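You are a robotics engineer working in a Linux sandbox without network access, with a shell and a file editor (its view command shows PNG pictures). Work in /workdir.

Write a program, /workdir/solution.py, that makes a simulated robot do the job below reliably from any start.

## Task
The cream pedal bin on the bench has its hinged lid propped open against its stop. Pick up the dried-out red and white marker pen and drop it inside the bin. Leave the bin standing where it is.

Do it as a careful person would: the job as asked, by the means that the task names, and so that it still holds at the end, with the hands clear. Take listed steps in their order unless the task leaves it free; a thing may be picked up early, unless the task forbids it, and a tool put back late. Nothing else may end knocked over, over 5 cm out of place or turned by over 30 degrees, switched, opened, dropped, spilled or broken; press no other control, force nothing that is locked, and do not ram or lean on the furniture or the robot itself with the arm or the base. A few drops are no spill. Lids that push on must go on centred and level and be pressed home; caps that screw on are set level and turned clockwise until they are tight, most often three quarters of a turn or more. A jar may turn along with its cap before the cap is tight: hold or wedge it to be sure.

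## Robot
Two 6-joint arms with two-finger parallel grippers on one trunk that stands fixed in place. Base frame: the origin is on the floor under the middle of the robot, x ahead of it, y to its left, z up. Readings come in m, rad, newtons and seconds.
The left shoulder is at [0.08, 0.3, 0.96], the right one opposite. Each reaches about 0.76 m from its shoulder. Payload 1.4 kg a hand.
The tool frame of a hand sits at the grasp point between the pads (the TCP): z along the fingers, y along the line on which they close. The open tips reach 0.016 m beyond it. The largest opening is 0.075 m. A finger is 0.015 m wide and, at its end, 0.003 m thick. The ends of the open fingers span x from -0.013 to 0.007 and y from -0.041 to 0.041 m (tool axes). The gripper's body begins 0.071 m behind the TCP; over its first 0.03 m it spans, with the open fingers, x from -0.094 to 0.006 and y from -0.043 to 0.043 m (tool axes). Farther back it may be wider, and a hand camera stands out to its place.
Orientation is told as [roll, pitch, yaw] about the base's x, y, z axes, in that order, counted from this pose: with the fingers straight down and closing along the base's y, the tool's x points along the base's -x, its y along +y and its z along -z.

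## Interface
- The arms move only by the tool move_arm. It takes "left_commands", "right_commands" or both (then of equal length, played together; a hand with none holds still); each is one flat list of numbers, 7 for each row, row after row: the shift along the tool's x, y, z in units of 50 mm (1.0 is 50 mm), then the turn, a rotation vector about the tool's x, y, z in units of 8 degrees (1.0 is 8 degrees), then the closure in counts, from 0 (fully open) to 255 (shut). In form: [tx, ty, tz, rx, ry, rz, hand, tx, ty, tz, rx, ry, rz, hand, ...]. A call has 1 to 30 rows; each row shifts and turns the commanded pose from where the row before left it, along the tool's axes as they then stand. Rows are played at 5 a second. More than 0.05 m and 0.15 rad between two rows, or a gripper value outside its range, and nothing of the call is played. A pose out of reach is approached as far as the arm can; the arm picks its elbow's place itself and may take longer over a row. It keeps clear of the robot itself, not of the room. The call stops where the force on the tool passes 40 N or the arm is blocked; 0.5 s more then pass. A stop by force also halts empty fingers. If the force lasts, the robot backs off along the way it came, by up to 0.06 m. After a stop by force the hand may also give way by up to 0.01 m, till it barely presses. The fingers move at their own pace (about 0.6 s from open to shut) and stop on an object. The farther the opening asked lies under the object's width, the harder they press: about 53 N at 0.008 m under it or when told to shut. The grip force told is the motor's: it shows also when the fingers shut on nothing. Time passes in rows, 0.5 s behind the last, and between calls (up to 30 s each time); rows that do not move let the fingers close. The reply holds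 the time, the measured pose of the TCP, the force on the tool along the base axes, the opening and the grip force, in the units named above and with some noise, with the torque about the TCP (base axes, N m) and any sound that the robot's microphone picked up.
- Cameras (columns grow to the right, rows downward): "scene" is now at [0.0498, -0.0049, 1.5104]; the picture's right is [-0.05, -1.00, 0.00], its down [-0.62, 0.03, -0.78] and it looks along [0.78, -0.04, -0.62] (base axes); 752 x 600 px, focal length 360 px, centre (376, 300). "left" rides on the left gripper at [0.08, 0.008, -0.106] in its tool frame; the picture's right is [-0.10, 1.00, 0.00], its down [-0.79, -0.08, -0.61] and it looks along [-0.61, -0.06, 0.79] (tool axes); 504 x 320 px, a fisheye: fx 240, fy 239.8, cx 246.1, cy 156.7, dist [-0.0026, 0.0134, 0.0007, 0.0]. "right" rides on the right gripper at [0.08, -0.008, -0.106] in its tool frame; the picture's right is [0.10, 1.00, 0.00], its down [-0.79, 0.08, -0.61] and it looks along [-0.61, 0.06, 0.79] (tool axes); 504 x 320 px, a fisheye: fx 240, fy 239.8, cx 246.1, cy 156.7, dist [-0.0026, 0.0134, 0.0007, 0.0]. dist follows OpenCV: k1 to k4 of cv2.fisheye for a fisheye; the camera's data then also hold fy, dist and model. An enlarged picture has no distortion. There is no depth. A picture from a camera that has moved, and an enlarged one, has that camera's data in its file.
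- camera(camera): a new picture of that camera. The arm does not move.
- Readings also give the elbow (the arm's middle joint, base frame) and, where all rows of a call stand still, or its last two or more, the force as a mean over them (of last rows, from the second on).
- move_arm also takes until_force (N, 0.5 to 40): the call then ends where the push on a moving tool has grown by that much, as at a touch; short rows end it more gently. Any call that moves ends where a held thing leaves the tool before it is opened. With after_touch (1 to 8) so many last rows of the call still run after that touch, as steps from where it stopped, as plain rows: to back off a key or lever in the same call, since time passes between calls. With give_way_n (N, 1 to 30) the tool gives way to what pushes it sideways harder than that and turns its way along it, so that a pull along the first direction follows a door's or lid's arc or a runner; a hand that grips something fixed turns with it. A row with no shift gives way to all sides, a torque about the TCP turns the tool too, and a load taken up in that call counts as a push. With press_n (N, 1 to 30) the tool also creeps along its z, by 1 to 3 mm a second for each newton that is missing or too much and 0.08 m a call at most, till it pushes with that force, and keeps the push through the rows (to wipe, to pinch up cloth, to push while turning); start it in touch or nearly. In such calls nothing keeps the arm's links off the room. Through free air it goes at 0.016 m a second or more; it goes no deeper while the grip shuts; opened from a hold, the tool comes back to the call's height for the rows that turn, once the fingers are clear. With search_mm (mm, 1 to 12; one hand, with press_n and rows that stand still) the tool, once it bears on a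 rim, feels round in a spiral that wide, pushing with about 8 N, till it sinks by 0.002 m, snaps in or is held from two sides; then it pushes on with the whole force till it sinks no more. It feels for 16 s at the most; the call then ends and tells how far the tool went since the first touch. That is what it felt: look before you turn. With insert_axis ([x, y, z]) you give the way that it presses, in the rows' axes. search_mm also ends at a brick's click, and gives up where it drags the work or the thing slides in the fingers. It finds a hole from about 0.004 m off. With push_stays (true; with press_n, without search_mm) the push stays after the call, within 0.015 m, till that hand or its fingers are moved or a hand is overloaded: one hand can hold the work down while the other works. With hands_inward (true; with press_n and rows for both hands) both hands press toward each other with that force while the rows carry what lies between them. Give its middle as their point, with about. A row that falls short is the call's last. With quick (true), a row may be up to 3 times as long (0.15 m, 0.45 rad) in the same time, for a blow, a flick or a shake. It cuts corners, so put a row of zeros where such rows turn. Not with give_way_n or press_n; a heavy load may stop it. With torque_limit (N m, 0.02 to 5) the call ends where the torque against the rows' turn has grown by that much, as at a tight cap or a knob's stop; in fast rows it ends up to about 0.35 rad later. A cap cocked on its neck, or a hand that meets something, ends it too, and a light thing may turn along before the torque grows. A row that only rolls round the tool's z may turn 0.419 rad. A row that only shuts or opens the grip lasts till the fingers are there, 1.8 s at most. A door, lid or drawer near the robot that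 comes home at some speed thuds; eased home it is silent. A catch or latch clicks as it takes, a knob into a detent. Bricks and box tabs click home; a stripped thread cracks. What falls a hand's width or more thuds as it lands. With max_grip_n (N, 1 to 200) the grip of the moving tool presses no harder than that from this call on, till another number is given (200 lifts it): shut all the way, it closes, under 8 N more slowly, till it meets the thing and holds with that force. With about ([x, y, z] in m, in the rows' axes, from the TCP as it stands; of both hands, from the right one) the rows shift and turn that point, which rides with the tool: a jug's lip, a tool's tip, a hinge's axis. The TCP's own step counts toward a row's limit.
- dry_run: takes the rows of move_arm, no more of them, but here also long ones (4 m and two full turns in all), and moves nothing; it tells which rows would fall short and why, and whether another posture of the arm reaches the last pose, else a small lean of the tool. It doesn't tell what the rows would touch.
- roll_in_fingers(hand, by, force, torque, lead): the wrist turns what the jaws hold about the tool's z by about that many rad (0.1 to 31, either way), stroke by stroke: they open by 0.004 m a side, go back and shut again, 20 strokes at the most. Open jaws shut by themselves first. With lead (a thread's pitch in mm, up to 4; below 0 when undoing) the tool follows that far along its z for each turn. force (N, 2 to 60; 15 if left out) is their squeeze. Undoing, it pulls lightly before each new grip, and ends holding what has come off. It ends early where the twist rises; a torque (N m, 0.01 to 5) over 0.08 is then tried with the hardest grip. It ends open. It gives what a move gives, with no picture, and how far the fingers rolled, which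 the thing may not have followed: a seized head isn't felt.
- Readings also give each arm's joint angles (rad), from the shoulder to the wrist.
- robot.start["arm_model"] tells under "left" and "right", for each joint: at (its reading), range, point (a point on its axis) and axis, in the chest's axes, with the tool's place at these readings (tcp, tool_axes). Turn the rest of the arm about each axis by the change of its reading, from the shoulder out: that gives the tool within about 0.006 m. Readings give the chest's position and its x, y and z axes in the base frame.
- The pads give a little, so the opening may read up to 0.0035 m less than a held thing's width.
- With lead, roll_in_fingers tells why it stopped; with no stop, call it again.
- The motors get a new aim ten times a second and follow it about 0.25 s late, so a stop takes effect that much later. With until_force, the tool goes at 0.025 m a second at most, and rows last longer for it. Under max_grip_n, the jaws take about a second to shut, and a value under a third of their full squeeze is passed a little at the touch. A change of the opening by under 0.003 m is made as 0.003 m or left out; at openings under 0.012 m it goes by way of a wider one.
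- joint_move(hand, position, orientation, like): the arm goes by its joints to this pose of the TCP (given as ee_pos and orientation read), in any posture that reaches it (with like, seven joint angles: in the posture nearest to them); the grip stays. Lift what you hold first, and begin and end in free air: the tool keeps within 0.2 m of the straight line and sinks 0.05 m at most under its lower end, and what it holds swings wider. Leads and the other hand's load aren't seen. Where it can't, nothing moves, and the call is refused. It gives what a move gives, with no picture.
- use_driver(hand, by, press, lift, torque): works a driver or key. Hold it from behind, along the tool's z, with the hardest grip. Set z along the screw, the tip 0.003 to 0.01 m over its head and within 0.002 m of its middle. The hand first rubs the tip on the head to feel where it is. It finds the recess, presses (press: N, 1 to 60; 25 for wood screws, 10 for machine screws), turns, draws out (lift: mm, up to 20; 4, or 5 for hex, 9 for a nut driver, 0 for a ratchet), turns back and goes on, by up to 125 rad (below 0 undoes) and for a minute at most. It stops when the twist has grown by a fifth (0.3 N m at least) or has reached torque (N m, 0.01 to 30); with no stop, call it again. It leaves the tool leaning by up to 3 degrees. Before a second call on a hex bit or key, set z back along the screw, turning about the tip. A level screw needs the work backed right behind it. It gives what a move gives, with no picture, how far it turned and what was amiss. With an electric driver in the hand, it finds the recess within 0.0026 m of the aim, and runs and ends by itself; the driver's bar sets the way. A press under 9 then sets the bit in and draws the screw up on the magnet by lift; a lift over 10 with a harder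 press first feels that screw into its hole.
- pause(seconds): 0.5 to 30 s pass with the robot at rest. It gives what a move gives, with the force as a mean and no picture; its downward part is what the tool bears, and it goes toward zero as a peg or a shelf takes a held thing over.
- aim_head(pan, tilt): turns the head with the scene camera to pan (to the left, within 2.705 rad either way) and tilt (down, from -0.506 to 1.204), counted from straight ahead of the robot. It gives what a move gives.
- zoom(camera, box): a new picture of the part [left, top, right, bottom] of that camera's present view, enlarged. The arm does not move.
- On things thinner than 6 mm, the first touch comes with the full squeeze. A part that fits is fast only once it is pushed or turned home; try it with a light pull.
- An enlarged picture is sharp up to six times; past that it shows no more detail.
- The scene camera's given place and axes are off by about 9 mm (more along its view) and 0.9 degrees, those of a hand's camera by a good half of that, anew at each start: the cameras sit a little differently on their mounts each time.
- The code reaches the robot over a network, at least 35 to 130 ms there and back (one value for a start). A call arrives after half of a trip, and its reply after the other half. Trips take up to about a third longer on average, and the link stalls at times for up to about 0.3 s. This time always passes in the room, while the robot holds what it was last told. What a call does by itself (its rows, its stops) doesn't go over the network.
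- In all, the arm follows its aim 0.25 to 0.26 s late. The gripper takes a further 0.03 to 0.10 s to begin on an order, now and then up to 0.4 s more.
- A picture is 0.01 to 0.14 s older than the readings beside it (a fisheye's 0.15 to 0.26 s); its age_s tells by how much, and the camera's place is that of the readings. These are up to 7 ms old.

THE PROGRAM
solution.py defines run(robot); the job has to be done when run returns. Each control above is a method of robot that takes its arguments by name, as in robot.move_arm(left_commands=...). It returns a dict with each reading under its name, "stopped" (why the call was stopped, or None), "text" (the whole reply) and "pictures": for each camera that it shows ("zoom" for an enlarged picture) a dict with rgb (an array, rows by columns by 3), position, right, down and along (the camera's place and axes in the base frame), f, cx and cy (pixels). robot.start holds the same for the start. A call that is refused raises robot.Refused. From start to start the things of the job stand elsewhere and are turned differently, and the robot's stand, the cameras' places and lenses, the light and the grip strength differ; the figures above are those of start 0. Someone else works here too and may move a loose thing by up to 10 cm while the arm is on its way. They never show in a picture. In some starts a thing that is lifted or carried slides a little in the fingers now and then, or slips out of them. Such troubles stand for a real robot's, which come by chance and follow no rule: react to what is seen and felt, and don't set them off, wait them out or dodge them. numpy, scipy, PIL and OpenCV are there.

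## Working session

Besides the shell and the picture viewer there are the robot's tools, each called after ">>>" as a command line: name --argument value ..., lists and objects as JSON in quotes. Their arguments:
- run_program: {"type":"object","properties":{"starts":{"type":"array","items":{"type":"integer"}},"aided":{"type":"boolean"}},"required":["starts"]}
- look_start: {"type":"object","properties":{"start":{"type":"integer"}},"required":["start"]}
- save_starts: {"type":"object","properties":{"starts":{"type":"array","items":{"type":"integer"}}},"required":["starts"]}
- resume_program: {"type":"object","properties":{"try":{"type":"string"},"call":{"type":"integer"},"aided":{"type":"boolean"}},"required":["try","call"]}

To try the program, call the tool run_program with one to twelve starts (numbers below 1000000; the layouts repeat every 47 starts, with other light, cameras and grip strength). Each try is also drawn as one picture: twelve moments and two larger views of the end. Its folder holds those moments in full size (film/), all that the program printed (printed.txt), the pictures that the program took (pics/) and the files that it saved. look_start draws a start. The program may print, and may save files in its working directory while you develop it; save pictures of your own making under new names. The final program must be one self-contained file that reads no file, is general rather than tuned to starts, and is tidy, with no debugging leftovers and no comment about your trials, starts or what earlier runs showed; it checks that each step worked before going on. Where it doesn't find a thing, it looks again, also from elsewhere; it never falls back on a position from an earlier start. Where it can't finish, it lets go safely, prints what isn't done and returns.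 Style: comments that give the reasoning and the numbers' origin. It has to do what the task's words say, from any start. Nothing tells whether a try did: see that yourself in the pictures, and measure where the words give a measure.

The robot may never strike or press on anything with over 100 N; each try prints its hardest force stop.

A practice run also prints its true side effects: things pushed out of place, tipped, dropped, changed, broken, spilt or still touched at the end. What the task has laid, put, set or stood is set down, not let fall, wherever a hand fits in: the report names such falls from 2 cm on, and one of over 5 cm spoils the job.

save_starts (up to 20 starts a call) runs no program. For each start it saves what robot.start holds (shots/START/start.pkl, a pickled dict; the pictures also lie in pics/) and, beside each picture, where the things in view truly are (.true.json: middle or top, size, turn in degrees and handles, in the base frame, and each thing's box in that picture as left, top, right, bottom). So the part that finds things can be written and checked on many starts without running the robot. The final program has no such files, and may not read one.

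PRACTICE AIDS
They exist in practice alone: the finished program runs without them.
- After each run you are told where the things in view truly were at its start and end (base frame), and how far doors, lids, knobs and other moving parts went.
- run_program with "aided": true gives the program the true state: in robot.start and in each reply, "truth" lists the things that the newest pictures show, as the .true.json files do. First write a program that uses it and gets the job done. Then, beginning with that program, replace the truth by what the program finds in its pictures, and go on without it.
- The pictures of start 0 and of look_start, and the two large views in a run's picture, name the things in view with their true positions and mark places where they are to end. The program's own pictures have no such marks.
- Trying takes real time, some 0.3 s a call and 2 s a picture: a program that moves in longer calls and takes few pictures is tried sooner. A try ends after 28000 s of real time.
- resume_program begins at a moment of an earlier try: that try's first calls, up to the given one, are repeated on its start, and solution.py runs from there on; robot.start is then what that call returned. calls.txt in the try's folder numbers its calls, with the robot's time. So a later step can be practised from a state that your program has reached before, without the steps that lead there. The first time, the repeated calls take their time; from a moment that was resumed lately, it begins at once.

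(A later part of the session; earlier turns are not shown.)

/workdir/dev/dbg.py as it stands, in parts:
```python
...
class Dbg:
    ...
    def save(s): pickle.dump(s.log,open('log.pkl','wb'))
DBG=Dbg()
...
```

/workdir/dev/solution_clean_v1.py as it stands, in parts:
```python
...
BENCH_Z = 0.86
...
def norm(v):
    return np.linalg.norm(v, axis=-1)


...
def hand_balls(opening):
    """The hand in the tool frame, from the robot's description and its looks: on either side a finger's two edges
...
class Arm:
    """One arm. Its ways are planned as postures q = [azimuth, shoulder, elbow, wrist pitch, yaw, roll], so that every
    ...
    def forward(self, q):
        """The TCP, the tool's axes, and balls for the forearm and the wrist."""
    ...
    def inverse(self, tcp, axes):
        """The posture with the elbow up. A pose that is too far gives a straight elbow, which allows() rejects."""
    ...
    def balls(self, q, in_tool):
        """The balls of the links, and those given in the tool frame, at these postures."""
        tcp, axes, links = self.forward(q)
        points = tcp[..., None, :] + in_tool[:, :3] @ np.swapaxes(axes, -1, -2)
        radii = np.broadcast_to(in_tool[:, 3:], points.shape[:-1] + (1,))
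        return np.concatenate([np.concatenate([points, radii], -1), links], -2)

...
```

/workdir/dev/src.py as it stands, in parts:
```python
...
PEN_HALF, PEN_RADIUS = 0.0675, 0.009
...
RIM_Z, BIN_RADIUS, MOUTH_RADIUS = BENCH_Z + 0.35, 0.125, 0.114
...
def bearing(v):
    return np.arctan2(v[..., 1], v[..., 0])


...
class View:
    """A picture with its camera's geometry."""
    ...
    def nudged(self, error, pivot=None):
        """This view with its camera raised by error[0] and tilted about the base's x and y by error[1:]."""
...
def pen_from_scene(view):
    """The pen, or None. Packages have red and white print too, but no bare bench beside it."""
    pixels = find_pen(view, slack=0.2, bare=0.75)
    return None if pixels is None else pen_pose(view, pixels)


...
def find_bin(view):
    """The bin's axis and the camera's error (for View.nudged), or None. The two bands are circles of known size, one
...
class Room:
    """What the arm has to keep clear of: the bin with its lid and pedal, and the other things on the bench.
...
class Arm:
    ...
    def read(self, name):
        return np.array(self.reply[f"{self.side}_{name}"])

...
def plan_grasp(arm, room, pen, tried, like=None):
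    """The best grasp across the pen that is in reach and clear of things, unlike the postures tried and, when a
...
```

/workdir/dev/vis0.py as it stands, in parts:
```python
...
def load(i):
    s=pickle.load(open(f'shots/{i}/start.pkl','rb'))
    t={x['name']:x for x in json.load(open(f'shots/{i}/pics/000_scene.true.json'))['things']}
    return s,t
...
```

View /workdir/dev/o.png

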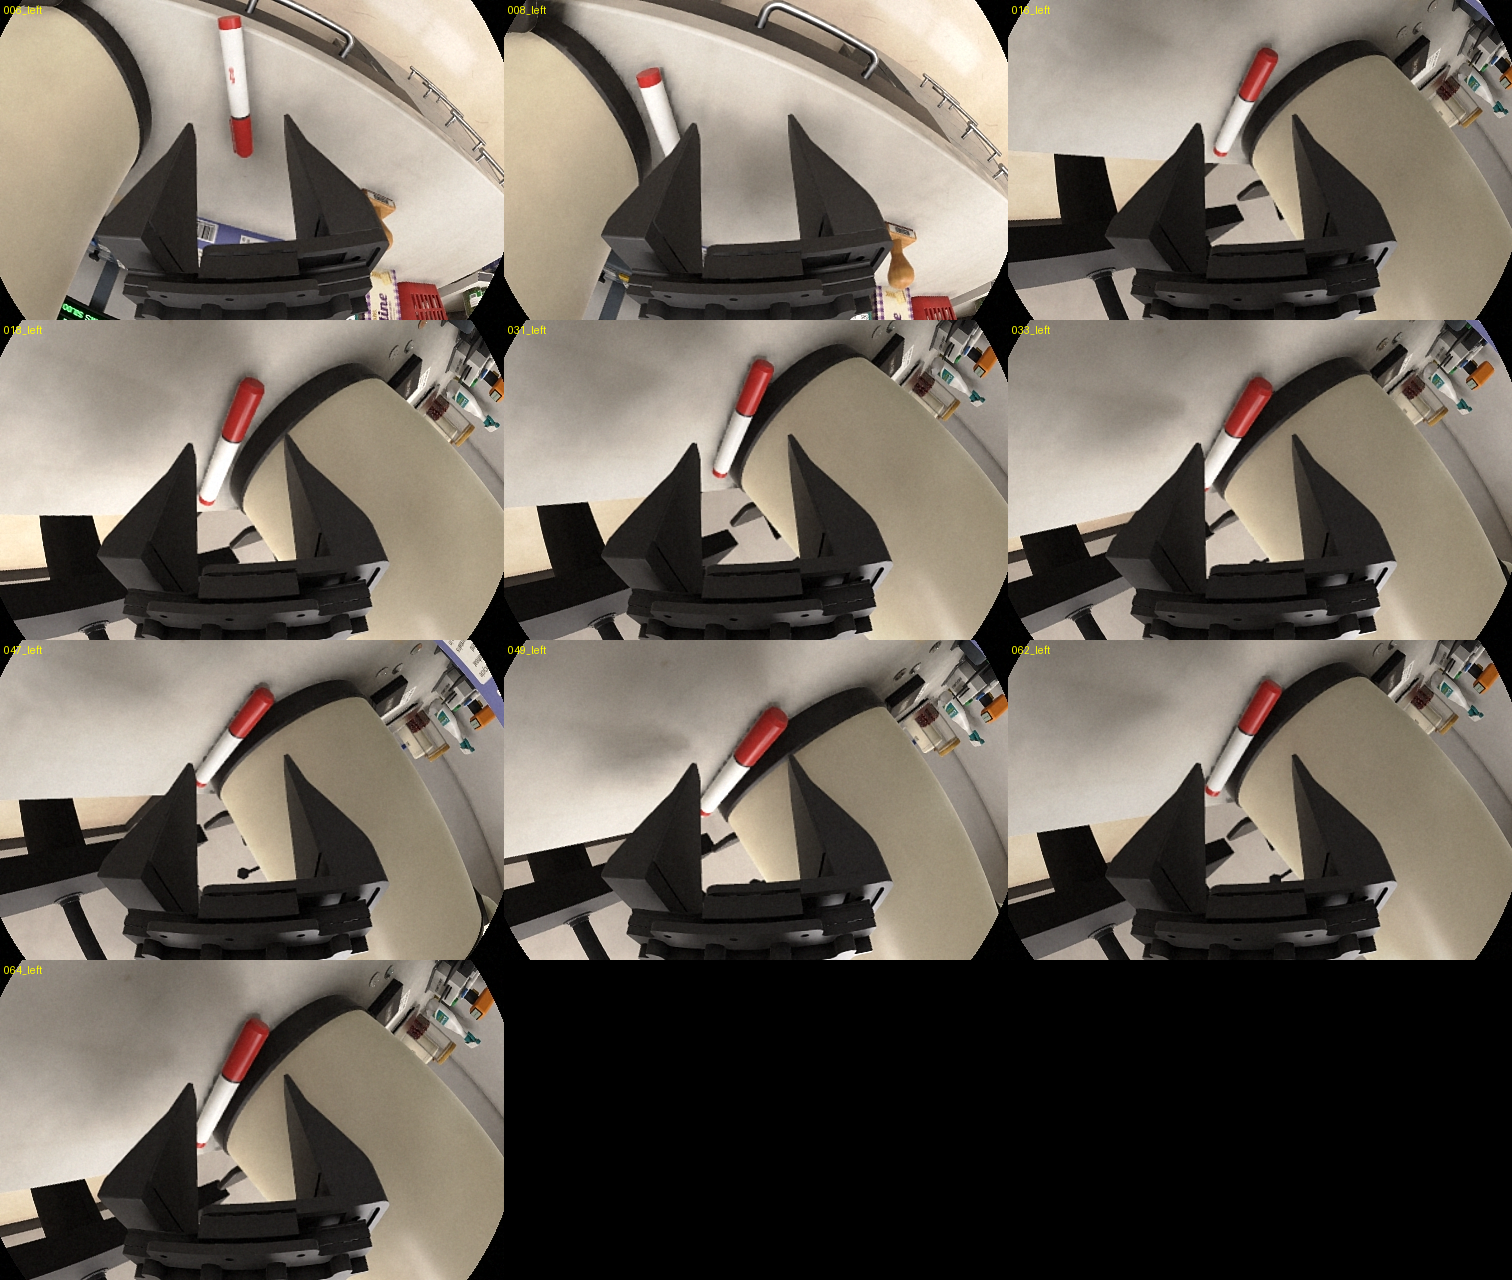

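View /workdir/dev/o2.png

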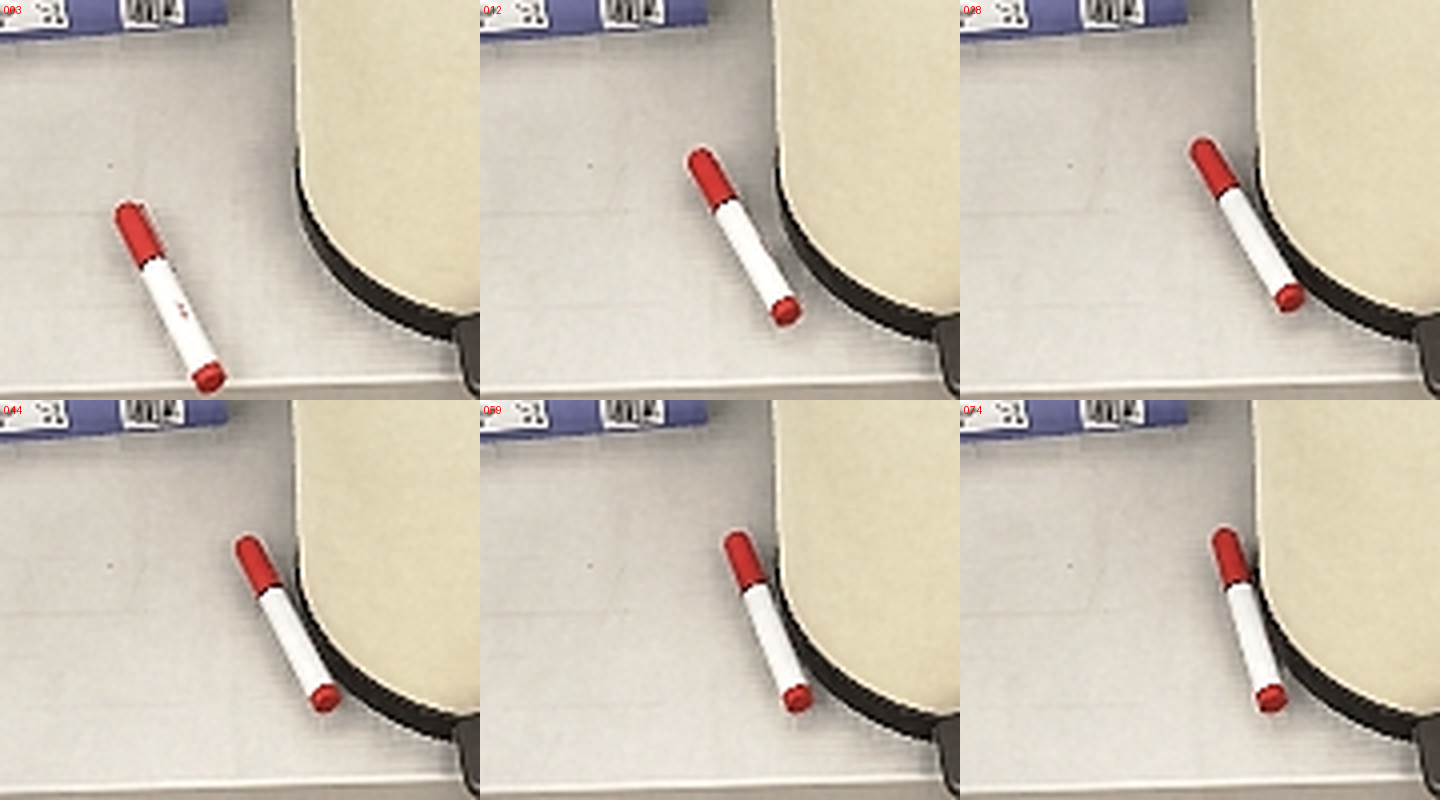

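View /workdir/runs/028_start42/film.png

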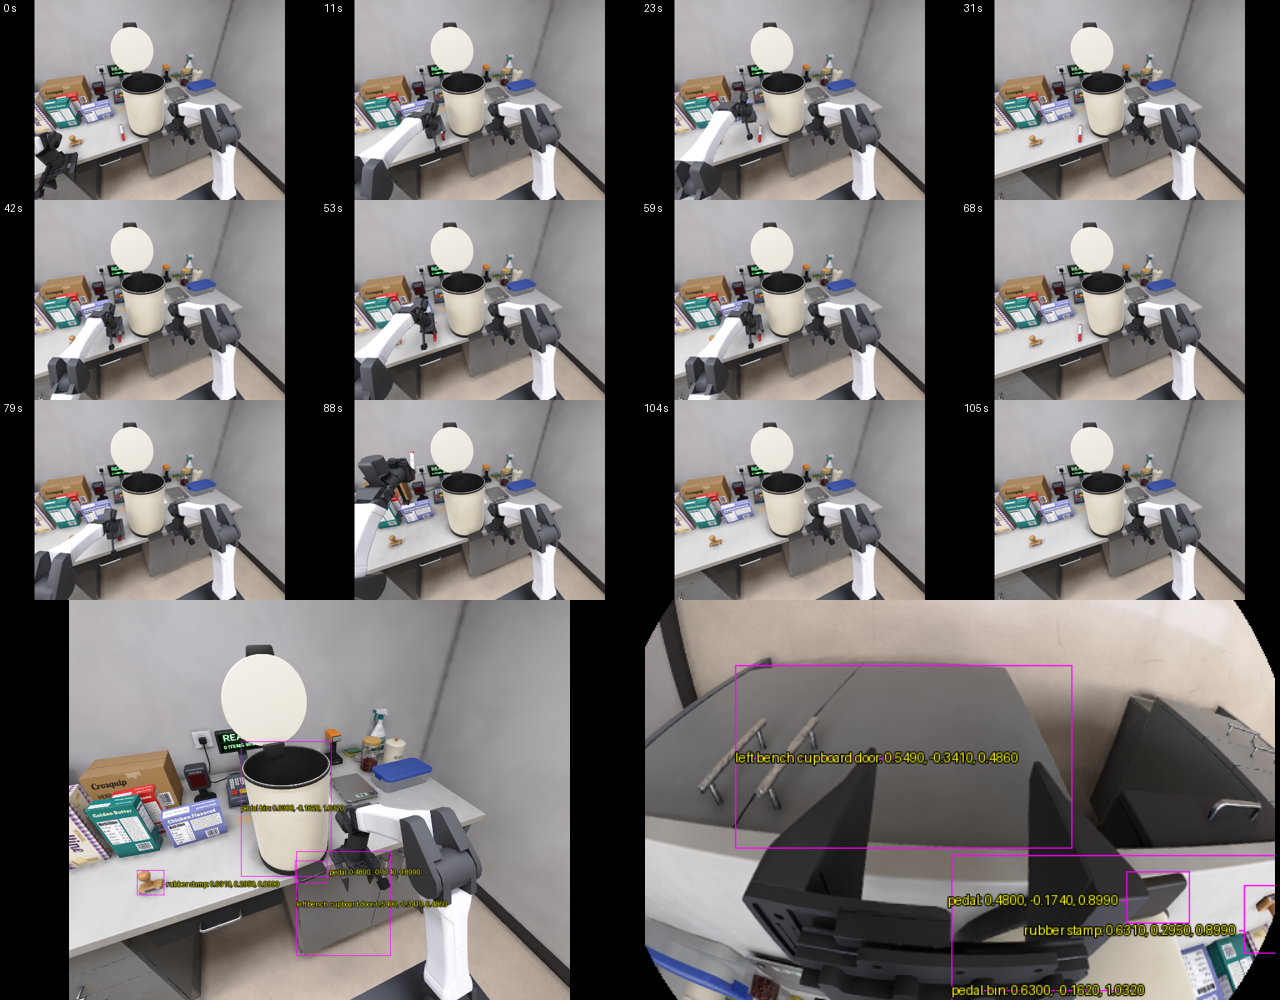

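```bash
cd /workdir && ls runs/028_start42/pics | grep png | tr '\n' ' '; cat runs/028_start42/calls.txt | tr '\n' ';'; cat dev/dbg.py; cat dev/build.sh; grep -n DBG dev/src.py
```

```text
000_left.png 000_right.png 000_scene.png 003_scene.png 004_zoom.png 007_left.png 009_left.png 015_left.png 022_scene.png 025_left.png 027_left.png 034_left.png 045_scene.png 048_left.png 050_left.png 056_left.png 059_left.png 060_scene.png 062_left.png 070_scene.png 071_zoom.png 072_zoom.png 1 2.0 s move_arm;2 4.9 s move_arm;3 5.0 s camera;4 5.1 s zoom;5 11.1 s move_arm;6 11.2 s camera;7 13.1 s move_arm;8 13.1 s camera;9 15.1 s move_arm;10 16.3 s move_arm;11 18.5 s move_arm;12 20.5 s move_arm;13 20.5 s camera;14 22.5 s move_arm;15 24.7 s move_arm;16 30.6 s move_arm;17 31.3 s joint_move;18 31.4 s camera;19 37.2 s move_arm;20 37.3 s camera;21 39.2 s move_arm;22 39.2 s camera;23 41.2 s move_arm;24 42.4 s move_arm;25 45.5 s move_arm;26 47.7 s move_arm;27 47.7 s camera;28 48.7 s move_arm;29 53.2 s move_arm;30 57.0 s move_arm;31 58.9 s move_arm;32 61.0 s move_arm;33 66.8 s move_arm;34 67.5 s joint_move;35 67.6 s camera;36 73.6 s move_arm;37 73.7 s camera;38 75.6 s move_arm;39 75.7 s camera;40 77.6 s move_arm;41 78.8 s move_arm;42 81.5 s move_arm;43 83.4 s move_arm;44 83.4 s camera;45 87.8 s move_arm;46 87.8 s camera;47 87.9 s camera;48 91.3 s move_arm;49 91.4 s camera;50 93.5 s move_arm;51 95.5 s move_arm;52 97.0 s move_arm;53 103.7 s move_arm;54 104.5 s move_arm;55 104.5 s camera;56 104.7 s zoom;57 104.8 s zoom;import pickle
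class Dbg:
    """development logger and fault injector"""
    def __init__(s): s.log=[]; s.quiet=False; s.moves=False; s.hidden={}; s.target=None; s.fault=None; s.now=None; s.plan=None
    def note(s,*a):
        if not s.quiet: print(*[np.round(x,4) if isinstance(x,(float,np.ndarray,np.floating)) else x for x in a])
    def move(s,arm):
        r=arm.reply; p,R=arm.pose()
        extra=[l for l in r['text'].split('\n') if not l.startswith(('left','right','chest','head','time'))]
        if extra and not r['stopped']: s.note('  ',r['time'],extra)
        if s.moves or r['stopped']: s.note('  t',r['time'],'pos',p,'err',((p-arm.aim[0])*1e3).round(1),Rotation.from_matrix(R@arm.aim[1].T).as_rotvec(degrees=True).round(1),'F',arm.read('contact_force'),'w',arm.read('grip_width'),r['stopped'] or '',extra or '')
    def phase(s,name): s.now=name
    def wrap(s,robot):
        class W:
            start=robot.start; Refused=robot.Refused
            def __getattr__(w,name):
                def f(**k):
                    if name=='move_arm' and s.fault and s.fault[0]==s.now:
                        _,kind,part=s.fault; s.fault=None; (key,c),=k.items(); n=max(1,int(len(c)//7*part)); c=c[:7*n]
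                        if kind=='slip': c=c+[0]*6+[150]+[0]*6+[150]+([0]*6+[255])*3
                        print('  INJECT',kind,'row',n); r=robot.move_arm(**{key:c[-210:]}); r['stopped']='injected '+kind
                    else: r=getattr(robot,name)(**k)
                    s.log.append((name,k,r)); return r
                return f
        s.log.append(('start',{},robot.start))
        s.rng=np.random.default_rng(int(abs(sum(robot.start['left_ee_pos'])+robot.start['head pan, tilt'][0])*1e4))
        if s.plan: s.plan(s)
        return W()
    def hide(s,name,x):
        if s.hidden.get(name,0)>0: s.hidden[name]-=1; s.note('  HIDE',name,x is not None); return None
        return x
    def bias(s,cost,along,*angles):
        if s.target is None: return cost
        return 0.2*cost+sum(((np.degrees(a)-t)/4)**2 for a,t in zip(angles,s.target) if t is not None)
    def grasp(s,arm,like,along,angles,gap):
        s.last=(along,*angles,gap)
        if like is not None or gap<0.02: s.note('grasp',arm.side,'along',along,'p/l/s',angles,'gap',gap.round(3))
    def true(s,name):
        for t in s.log[-1][2].get('truth') or []:
            if t['name']==name: return t
    def err(s,name,p):
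        t=s.true(name); return t and ((p-t['centre'])[:2]*1e3).round(0)
    def held(s,job,held,seen):
        p,R=job.arm.pose(); t=s.true('marker pen')
        s.note('  held',(held[0]*1e3).round(0),'->',(seen[0][0]*1e3).round(0) if seen is not held and seen is not None else None,'w',job.arm.read('grip_width'),'true-read',t and ((t['centre']-p-R@(seen or held)[0])*1e3).round(0))
    def drop(s,job,held,o):
        if not s.log[0][2].get('truth'): return
        job.arm.look(); t=s.true('marker pen'); b=s.true('pedal bin') or next(x for x in s.log[0][2]['truth'] if x['name']=='pedal bin')
        if b and t:
            p,R=job.arm.pose(); az=np.arctan2(*(o-job.arm.base)[1::-1])
            plan=p+R@held[0]-o; true=t['centre']-np.r_[b['centre'][:2],0]; Z=turn('ZY',-az,0)
            s.note('  DROP true r,z',norm(true[:2]).round(3),true[2],'true-est',(Z@(true-plan)*1e3).round(0))
    def save(s): pickle.dump(s.log,open('log.pkl','wb'))
DBG=Dbg()
np.set_printoptions(precision=4,suppress=True,linewidth=200)
# build.sh            : debug build;  build.sh 'python code' : debug build with a fault plan;  build.sh clean : final
cd /workdir
if [ "$1" = clean ]; then grep -v 'DBG' dev/src.py > solution.py
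else cat dev/src.py dev/dbg.py > solution.py; [ -n "$1" ] && printf '%s\n' "$1" >> solution.py; fi
python -m py_compile solution.py
184:    DBG.cost = best_cost
233:    DBG.note('  by end')
523:            DBG.move(self)
556:            DBG.note('  before realign', (self.pose()[0] - tcp) * 1e3)
559:            DBG.note('  realign', (self.pose()[0] - tcp) * 1e3, self.reply['stopped'])
587:    if gap[:, best].min() < 0.02: DBG.note('  route', 'gap', gap[:, best].min(), 'ends', gap[0, best], gap[-1, best])
616:    cost = DBG.bias(cost, along, pitch, lean, skew)
640:    DBG.grasp(arm, like, along[best], np.degrees([pitch[best], lean[best], skew[best]]), gap[k])
702:    DBG.note('drop D', norm((middle - arm.base)[:2]).round(3), 'margin', margin[k].round(3), 'gap', gap[k].round(3), 'above', above[k].round(3), 'roll/pitch', np.degrees([roll[k], np.arcsin(axes[k, 2, 2])]))
773:            found = DBG.hide('bin', found)
791:        pen = DBG.hide('pen', pen)
792:        pen and DBG.note('survey', DBG.err('pedal bin', middle), 'pen', pen[0][:2], DBG.err('marker pen', pen[0]))
810:                DBG.note('  lookout', lookout, arm.allows(lookout), self.room.clearance(arm.balls(lookout, hand_balls(MAX_OPENING))))
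815:                    pen and DBG.note('  seen', len(DBG.log) - 1, pen[0][:2], DBG.err('marker pen', pen[0]))
816:                    pen = DBG.hide('lookout', pen)
828:            DBG.note('  sight', len(DBG.log) - 1, seen and seen[0][:2], 'moved', DBG.err('marker pen', pen[0]))
845:        DBG.note('  bench', _, ((arm.pose()[0][2] - expected) * 1e3).round(1), 'pressed', ((arm.pose()[0] - arm.aim[0]) * 1e3).round(0), 'F', arm.read('contact_force')[2])
890:        held = DBG.hide('held', held)
891:        DBG.held(self, grasp["held"], held)
898:        DBG.phase('carry')
905:        DBG.held(self, self.grasp["held"], held)
908:            DBG.note('  bin again', found and ((found[0] - room.bin) * 1e3).round(0)[:2])
911:        DBG.phase('swing')
923:            if rim is not None: DBG.note('  rim', headroom, len(DBG.log) - 1, ((rim - room.bin - room.offset) * 1e3).round(0))
927:        DBG.phase('drop')
930:        DBG.drop(self, held, room.bin + room.offset)
960:    robot = DBG.wrap(robot)
962:    DBG.save()
```

```bash
cd /workdir && python - <<'E'
from PIL import Image, ImageDraw
d='runs/028_start42/pics/'
names=['007_left','009_left','015_left','025_left','027_left','034_left','048_left','050_left','056_left']
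W,H=504,320
im=Image.new('RGB',(W*3,H*3+400))
for i,n in enumerate(names):
    p=Image.open(d+n+'.png').convert('RGB'); ImageDraw.Draw(p).text((4,4),n,fill=(255,255,0))
    im.paste(p,((i%3)*W,(i//3)*H))
import glob
fs=sorted(glob.glob('runs/028_start42/film/*'));print(fs)
for i,k in enumerate((4,5,6)):
    p=Image.open(fs[k]).convert('RGB'); print(p.size)
    im.paste(p.crop((130,230,382,430)).resize((504,400),Image.LANCZOS),(i*W,3*H))
im.save('dev/o.png')
E
cat runs/028_start42/pics/034_left.json
```

```text
['runs/028_start42/film/00_0s.png', 'runs/028_start42/film/01_11s.png', 'runs/028_start42/film/02_23s.png', 'runs/028_start42/film/03_31s.png', 'runs/028_start42/film/04_42s.png', 'runs/028_start42/film/05_53s.png', 'runs/028_start42/film/06_59s.png', 'runs/028_start42/film/07_68s.png', 'runs/028_start42/film/08_79s.png', 'runs/028_start42/film/09_88s.png', 'runs/028_start42/film/10_104s.png', 'runs/028_start42/film/11_105s.png']
(640, 400)
(640, 400)
(640, 400)
{"position": [0.4619, 0.0831, 0.9983], "right": [0.2247, 0.9619, -0.1556], "down": [0.3913, 0.0572, 0.9185], "along": [0.8925, -0.2673, -0.3635], "f": 240.0, "cx": 246.1, "cy": 156.7, "fy": 239.8, "dist": [-0.0026, 0.0134, 0.0007, 0.0], "model": "fisheye", "age_s": 0.205}
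```

View /workdir/dev/o.png

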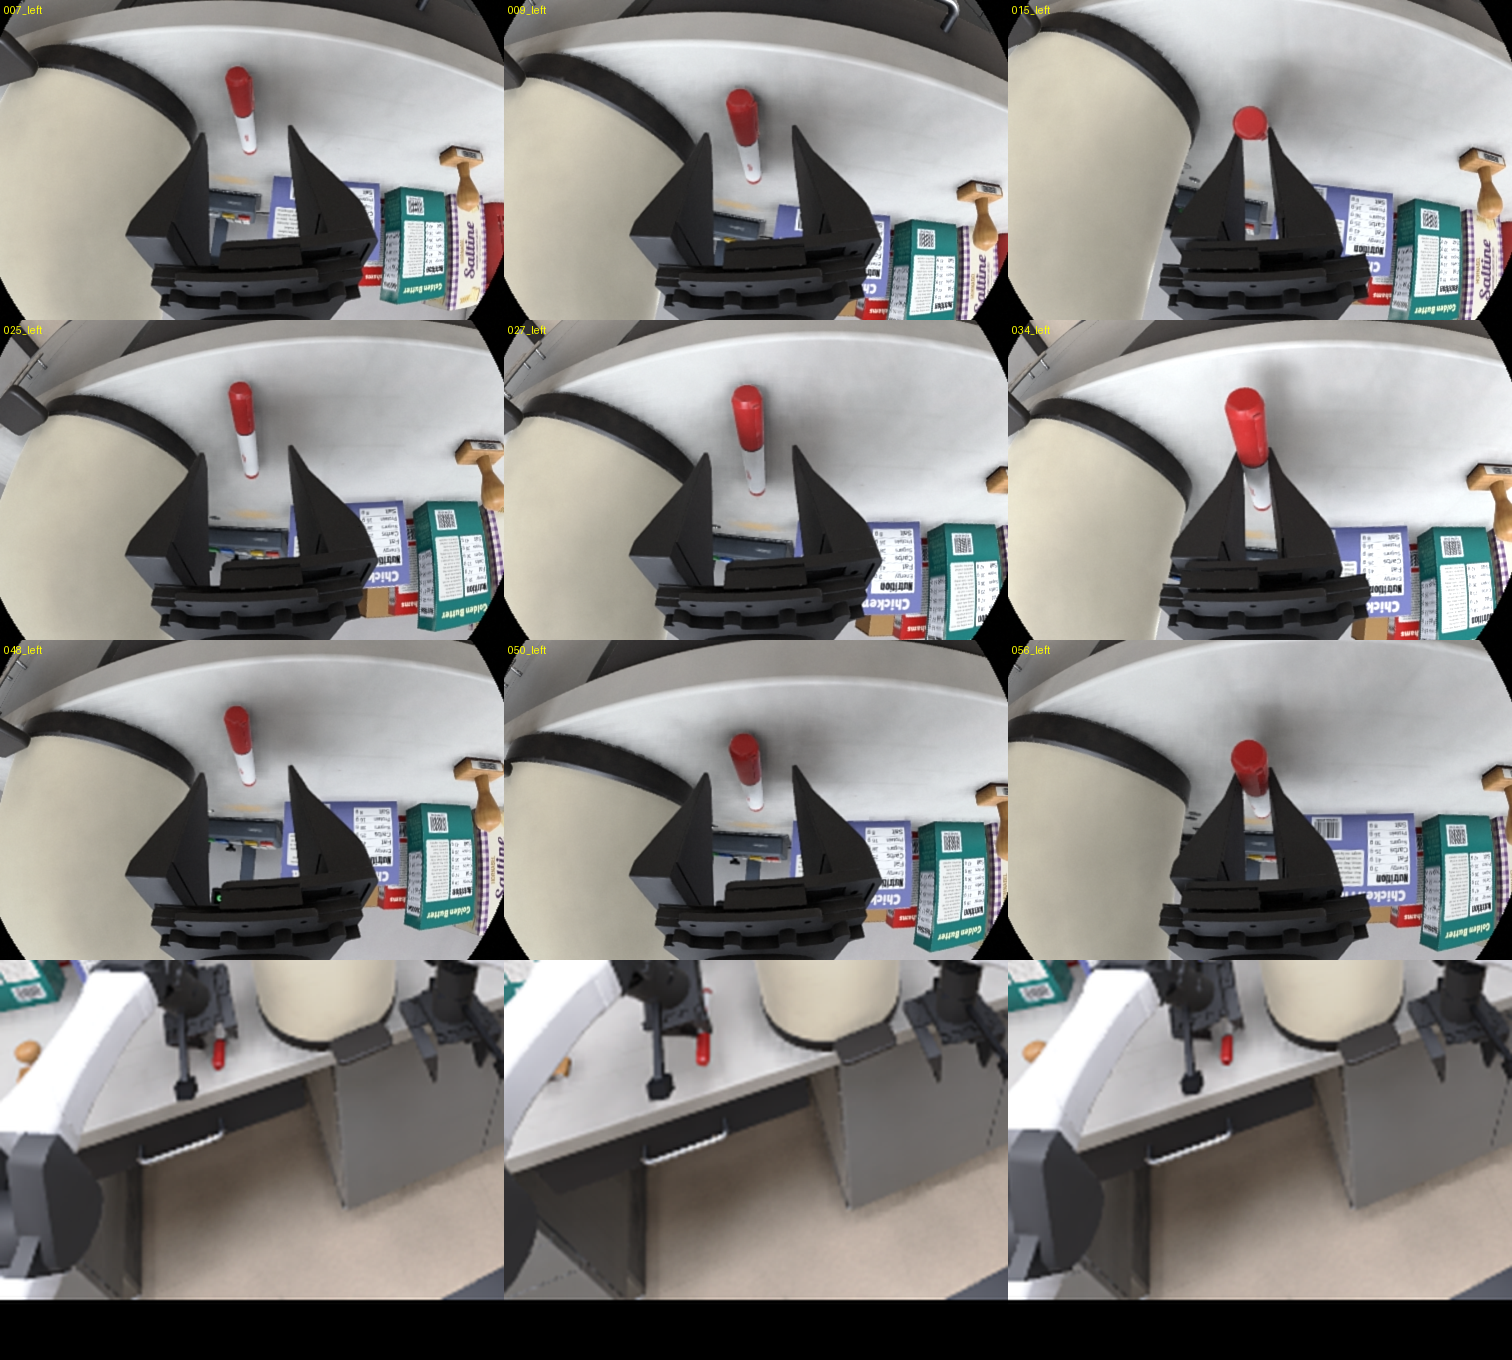

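```bash
cd /workdir && cp dev/src.py dev/src_v1.py && cat dev/mc.py; ls dev shots | head -120 | tr '\n' ' '; nproc
```

```text
# Monte-Carlo: grasp plans for pens moved by 5..11 cm
import pickle,json,sys,time
exec(open('dev/src.py').read()+open('dev/dbg.py').read())
DBG.quiet=True
rng=np.random.default_rng(1); N=int(sys.argv[1]); rows=[]
def boxdist(P,t):
    d=(P-t['centre'])[:,:2]@turn('ZY',np.radians(t['yaw']),0)[:2,:2]
    return norm(np.maximum(np.abs(d)-np.array(t['size'][:2])/2,0)).min()
for i,(s,pic,t) in sorted(pickle.load(open('dev/scenes.pkl','rb')).items()):
    v=View(pic); b,e=find_bin(v); v=v.nudged(e); pen=pen_from_scene(v)
    if pen is None: continue
    room=Room(v,b,pen)
    class R: start=s
    arm=Arm(R,'left'); m=t['marker pen']; off=pen[0]-m['centre']; off[2]=0
    edge=t['rubber stamp']['centre'][0]-0.112
    n=0
    while n<N:
        mv=rng.uniform(0.05,0.105)*heading(rng.uniform(0,7)); yaw=np.radians(m['yaw']+rng.normal()*7)
        c=m['centre']+mv; P=c+np.outer(np.linspace(-PEN_HALF,PEN_HALF,9),heading(yaw))
        if norm((P-t['pedal bin']['centre'])[:,:2]).min()<0.137 or c[0]<edge+0.03: continue
        if min(boxdist(P,x) for k,x in t.items() if k.endswith(('box','stamp')))<0.012: continue
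        n+=1
        try:
            g=plan_grasp(arm,room,(c+off,heading(yaw)),[]); cam=g['tcp']+g['axes']@HAND_CAMERA
            rows.append((i,*c[:2],np.degrees(yaw),norm((c-arm.base)[:2]),1,*DBG.last,0,cam[2]-BENCH_Z))
        except Setback as w:
            rows.append((i,*c[:2],np.degrees(yaw),norm((c-arm.base)[:2]),-1 if 'reach' in str(w) else 0,*[np.nan]*7))
A=np.array(rows); np.save('dev/mc.npy',A)
print('n',len(A),'out of reach',np.mean(A[:,5]==-1),'no room',np.mean(A[:,5]==0))
G=A[A[:,5]==1]
for k,name in zip(range(6,13),'along pitch lean skew gap cost camz'.split()): print(name,np.percentile(G[:,k],[0,2,5,10,25,50,75,90,95,98,100]).round(3))
print(A[A[:,5]<1][:,:6].round(3))
dev: build.sh dbg.py exp.py hands.py kin.py lib.py mc.npy mc.py mc_old.npy moves.py o.png o2.png old_core.py old_main.py rims.pkl scenes.pkl scenes.py sheet.py sheet0.png sheet12.png sheet18.png sheet24.png sheet30.png sheet6.png solution_clean_v1.py src.py src_before21.py src_v1.py t1.py t10.py t11.py t12.py t13.py t14.py t15.py t16.py t17.py t18.py t2.py t3.py t4.py t5.py t6.py t7.py t8.py t9.py trace.py vis0.py vis1.py z1.png z2.png z3.png z4.png  shots: 0 1 10 11 12 13 14 15 16 17 18 19 2 20 21 22 23 24 25 26 27 28 29 3 30 31 32 33 34 35 4 5 6 7 8 9 2
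```

```bash
cd /workdir && cat > dev/r42.py <<'E'
import sys,json,numpy as np
from PIL import Image
sys.path.insert(0,'/workdir/dev')
from solution_clean_v1 import *
np.set_printoptions(precision=3,suppress=True,linewidth=160)
def pic(d,n):
    p=json.load(open(f'{d}/pics/{n}.json')); p['rgb']=np.array(Image.open(f'{d}/pics/{n}.png').convert('RGB')); return p
class R: start={'left_ee_pos':[0.4,0.3,0.88],'left_orientation':[0,0,0]}
arm=Arm(R,'left')
def tool(p):
    C=np.column_stack([p['right'],p['down'],p['along']]); T=np.column_stack([[-0.10,1,0],[-0.79,-0.08,-0.61],[-0.61,-0.06,0.79]])
    A=Rotation.from_matrix(C@np.linalg.inv(T)).as_matrix(); return np.array(p['position'])-A@[0.08,0.008,-0.106],A
if __name__=='__main__':
  d='runs/028_start42'
  for n in ['007_left','009_left','015_left','025_left','027_left','034_left','048_left','050_left','056_left']:
    t,A=tool(pic(d,n)); q=arm.inverse(t,A)
    J=[]
    for i in range(6):
        dq=np.zeros(6);dq[i]=1e-4; t2,A2,_=arm.forward(q+dq); J.append(np.r_[(t2-t),Rotation.from_matrix(A2@A.T).as_rotvec()]/1e-4)
    J=np.array(J).T; F=np.linalg.inv(J.T)[:3]
    b=arm.balls(q,hand_balls(0.018))
    print(n,t,q,'N per Nm',norm(F.T),'lowest link',(b[-7:,2]-b[-7:,3]).min()-BENCH_Z)
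E
python dev/r42.py
```

```text
007_left [0.54  0.021 0.943] [-0.532  0.714  1.089  0.72  -0.16  -0.578] N per Nm [2.049 5.048 9.416 5.295 1.189 1.69 ] lowest link 0.2245888987761212
009_left [0.553 0.02  0.914] [-0.493  0.827  0.994  0.744 -0.062 -0.579] N per Nm [ 1.973  5.536 10.536  5.796  1.075  1.657] lowest link 0.1958785994454294
015_left [0.57  0.029 0.949] [-0.459  0.904  0.719  0.934 -0.042 -0.559] N per Nm [ 1.938  8.225 16.355  8.609  1.071  1.616] lowest link 0.23013649164158723
025_left [0.545 0.044 0.948] [-0.464  0.796  0.893  0.907 -0.014 -0.336] N per Nm [ 2.01   6.234 12.085  6.525  1.042  1.719] lowest link 0.23263612203198247
027_left [0.57  0.034 0.915] [-0.447  0.915  0.819  0.841  0.023 -0.359] N per Nm [ 1.921  6.919 13.572  7.242  1.03   1.623] lowest link 0.1990523568103394
034_left [0.58  0.047 0.949] [-0.416  1.041  0.444  1.101  0.037 -0.34 ] N per Nm [ 1.902 18.746 38.167 19.62   1.003  1.617] lowest link 0.20868686796066827
048_left [0.544 0.044 0.942] [-0.489  0.606  1.308  0.514 -0.104 -0.361] N per Nm [2.129 4.322 7.615 4.529 1.393 1.619] lowest link 0.2211396668313087
050_left [0.559 0.036 0.909] [-0.49   0.707  1.27   0.461 -0.105 -0.365] N per Nm [2.049 4.419 7.873 4.63  1.326 1.571] lowest link 0.18856014571372948
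056_left [0.578 0.043 0.921] [-0.46   0.784  1.078  0.596 -0.091 -0.347] N per Nm [1.98  5.096 9.527 5.337 1.25  1.542] lowest link 0.20188870823873695
```

```bash
cd /workdir && cat > dev/r40.py <<'E'
import sys,json
from PIL import Image
exec(open('dev/src.py').read()+open('dev/dbg.py').read())
def pic(d,n):
    p=json.load(open(f'{d}/pics/{n}.json')); p['rgb']=np.array(Image.open(f'{d}/pics/{n}.png').convert('RGB')); return p
class R: start={'left_ee_pos':[0.4,0.3,0.88],'left_orientation':[0,0,0]}
arm=Arm(R,'left')
d='runs/028_start40'; tried=[]
for n in ['003','012','028','044','059','074']:
    v=View(pic(d,n+'_scene')); b,e=find_bin(v); v=v.nudged(e); pen=pen_from_scene(v); room=Room(v,b,pen)
    P=pen[0]+np.outer(np.linspace(-PEN_HALF,PEN_HALF,41),pen[1])
    print(n,b,pen[0],np.degrees(bearing(pen[1])).round(),'gap',(norm((P-b)[:,:2]).min()-BIN_RADIUS-PEN_RADIUS).round(4),'edge',room.edge)
    try:
        g=plan_grasp(arm,room,pen,tried); tried.append(g['q']); print('   ',DBG.last,g['q'])
    except Setback as w: print(w)
E
python dev/r40.py; cat dev/moves.py; time python dev/mc.py 12 | head -12
```

```text
003 [ 0.5979 -0.1137  0.    ] [0.5179 0.0852 0.869 ] 26.0 gap 0.08 edge 0.46294647319061133
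    (np.float64(-0.015), np.float64(5.0), np.float64(-9.0), np.float64(0.0), np.float64(0.03920613563611612)) [-0.3814  0.9091  0.9155  1.1421  0.0408 -0.8406]
012 [ 0.598  -0.1138  0.    ] [0.5596 0.0307 0.869 ] 25.0 gap 0.0131 edge 0.4629613512451076
grasp left along -0.03 p/l/s [30. 27. 30.] gap 0.011
    (np.float64(-0.03), np.float64(29.999999999999996), np.float64(27.0), np.float64(29.999999999999996), np.float64(0.010802787837310649)) [-0.3259  1.0078  0.8032  1.0317  0.631   1.8843]
028 [ 0.5977 -0.1137  0.    ] [0.5677 0.0163 0.869 ] 25.0 gap -0.0036 edge 0.46266739986299377
grasp left along -0.03 p/l/s [30. 36. 30.] gap 0.0
    (np.float64(-0.03), np.float64(29.999999999999996), np.float64(36.0), np.float64(29.999999999999996), np.float64(0.00035060989217955765)) [-0.3323  0.8826  1.1078  0.6828  0.6678  1.8539]
044 [ 0.5979 -0.1138  0.    ] [0.5688 0.0161 0.869 ] 23.0 gap -0.003 edge 0.46285865363440293
grasp left along -0.03 p/l/s [40. 27. 40.] gap 0.001
    (np.float64(-0.03), np.float64(40.0), np.float64(27.0), np.float64(40.0), np.float64(0.0010687671221751883)) [-0.3071  1.1102  0.6472  1.0557  0.7654  1.7839]
059 [ 0.5978 -0.1138  0.    ] [0.5704 0.0154 0.869 ] 17.0 gap -0.0026 edge 0.4627680745100258
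grasp left along -0.03 p/l/s [35. 36. 40.] gap -0.002
    (np.float64(-0.03), np.float64(35.0), np.float64(36.0), np.float64(40.0), np.float64(-0.001989731771881966)) [-0.3153  0.9372  1.0202  0.7325  0.7428  1.8511]
074 [ 0.5978 -0.1138  0.    ] [0.5719 0.0148 0.869 ] 13.0 gap -0.0029 edge 0.46277942099342884
there is no room for the hand at the pen
import pickle,glob,numpy as np
for f in sorted(glob.glob('runs/*/log.pkl')):
    log=pickle.load(open(f,'rb')); last=None; out=[]
    if len(log[0])!=3: continue
    for i,(n,k,r) in enumerate(log):
        for t in r.get('truth') or []:
            if t['name']=='marker pen':
                c=np.array(t['centre'])
                if last is not None and abs(c[2]-0.869)<0.003 and abs(last[0][2]-0.869)<0.003 and np.linalg.norm(c-last[0])>0.01:
                    out.append((i,r.get('time'),last[0][:2],(c-last[0])[:2].round(3),np.linalg.norm(c-last[0]).round(3),last[1],t['yaw']))
                last=(c,t['yaw'])
    print(f.split('/')[1],out)
n 324 out of reach 0.0 no room 0.0
along [-0.03  -0.03  -0.03  -0.03  -0.03  -0.03  -0.03  -0.03  -0.015  0.     0.   ]
pitch [-25.  -20.  -15.  -13.5   0.   15.   30.   40.   40.   40.   40. ]
lean [-33.   -24.   -21.   -15.    -9.     0.     6.    18.    23.55  31.62  36.  ]
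skew [-30.  -15.4 -10.  -10.    0.    0.    0.   10.   10.   10.   30. ]
gap [-0.001  0.006  0.013  0.022  0.031  0.037  0.042  0.054  0.064  0.069  0.076]
cost [0. 0. 0. 0. 0. 0. 0. 0. 0. 0. 0.]
camz [0.047 0.049 0.049 0.05  0.071 0.1   0.122 0.136 0.141 0.145 0.149]
[]
real	1m23.555s
user	1m19.887s
sys	0m3.319s
```

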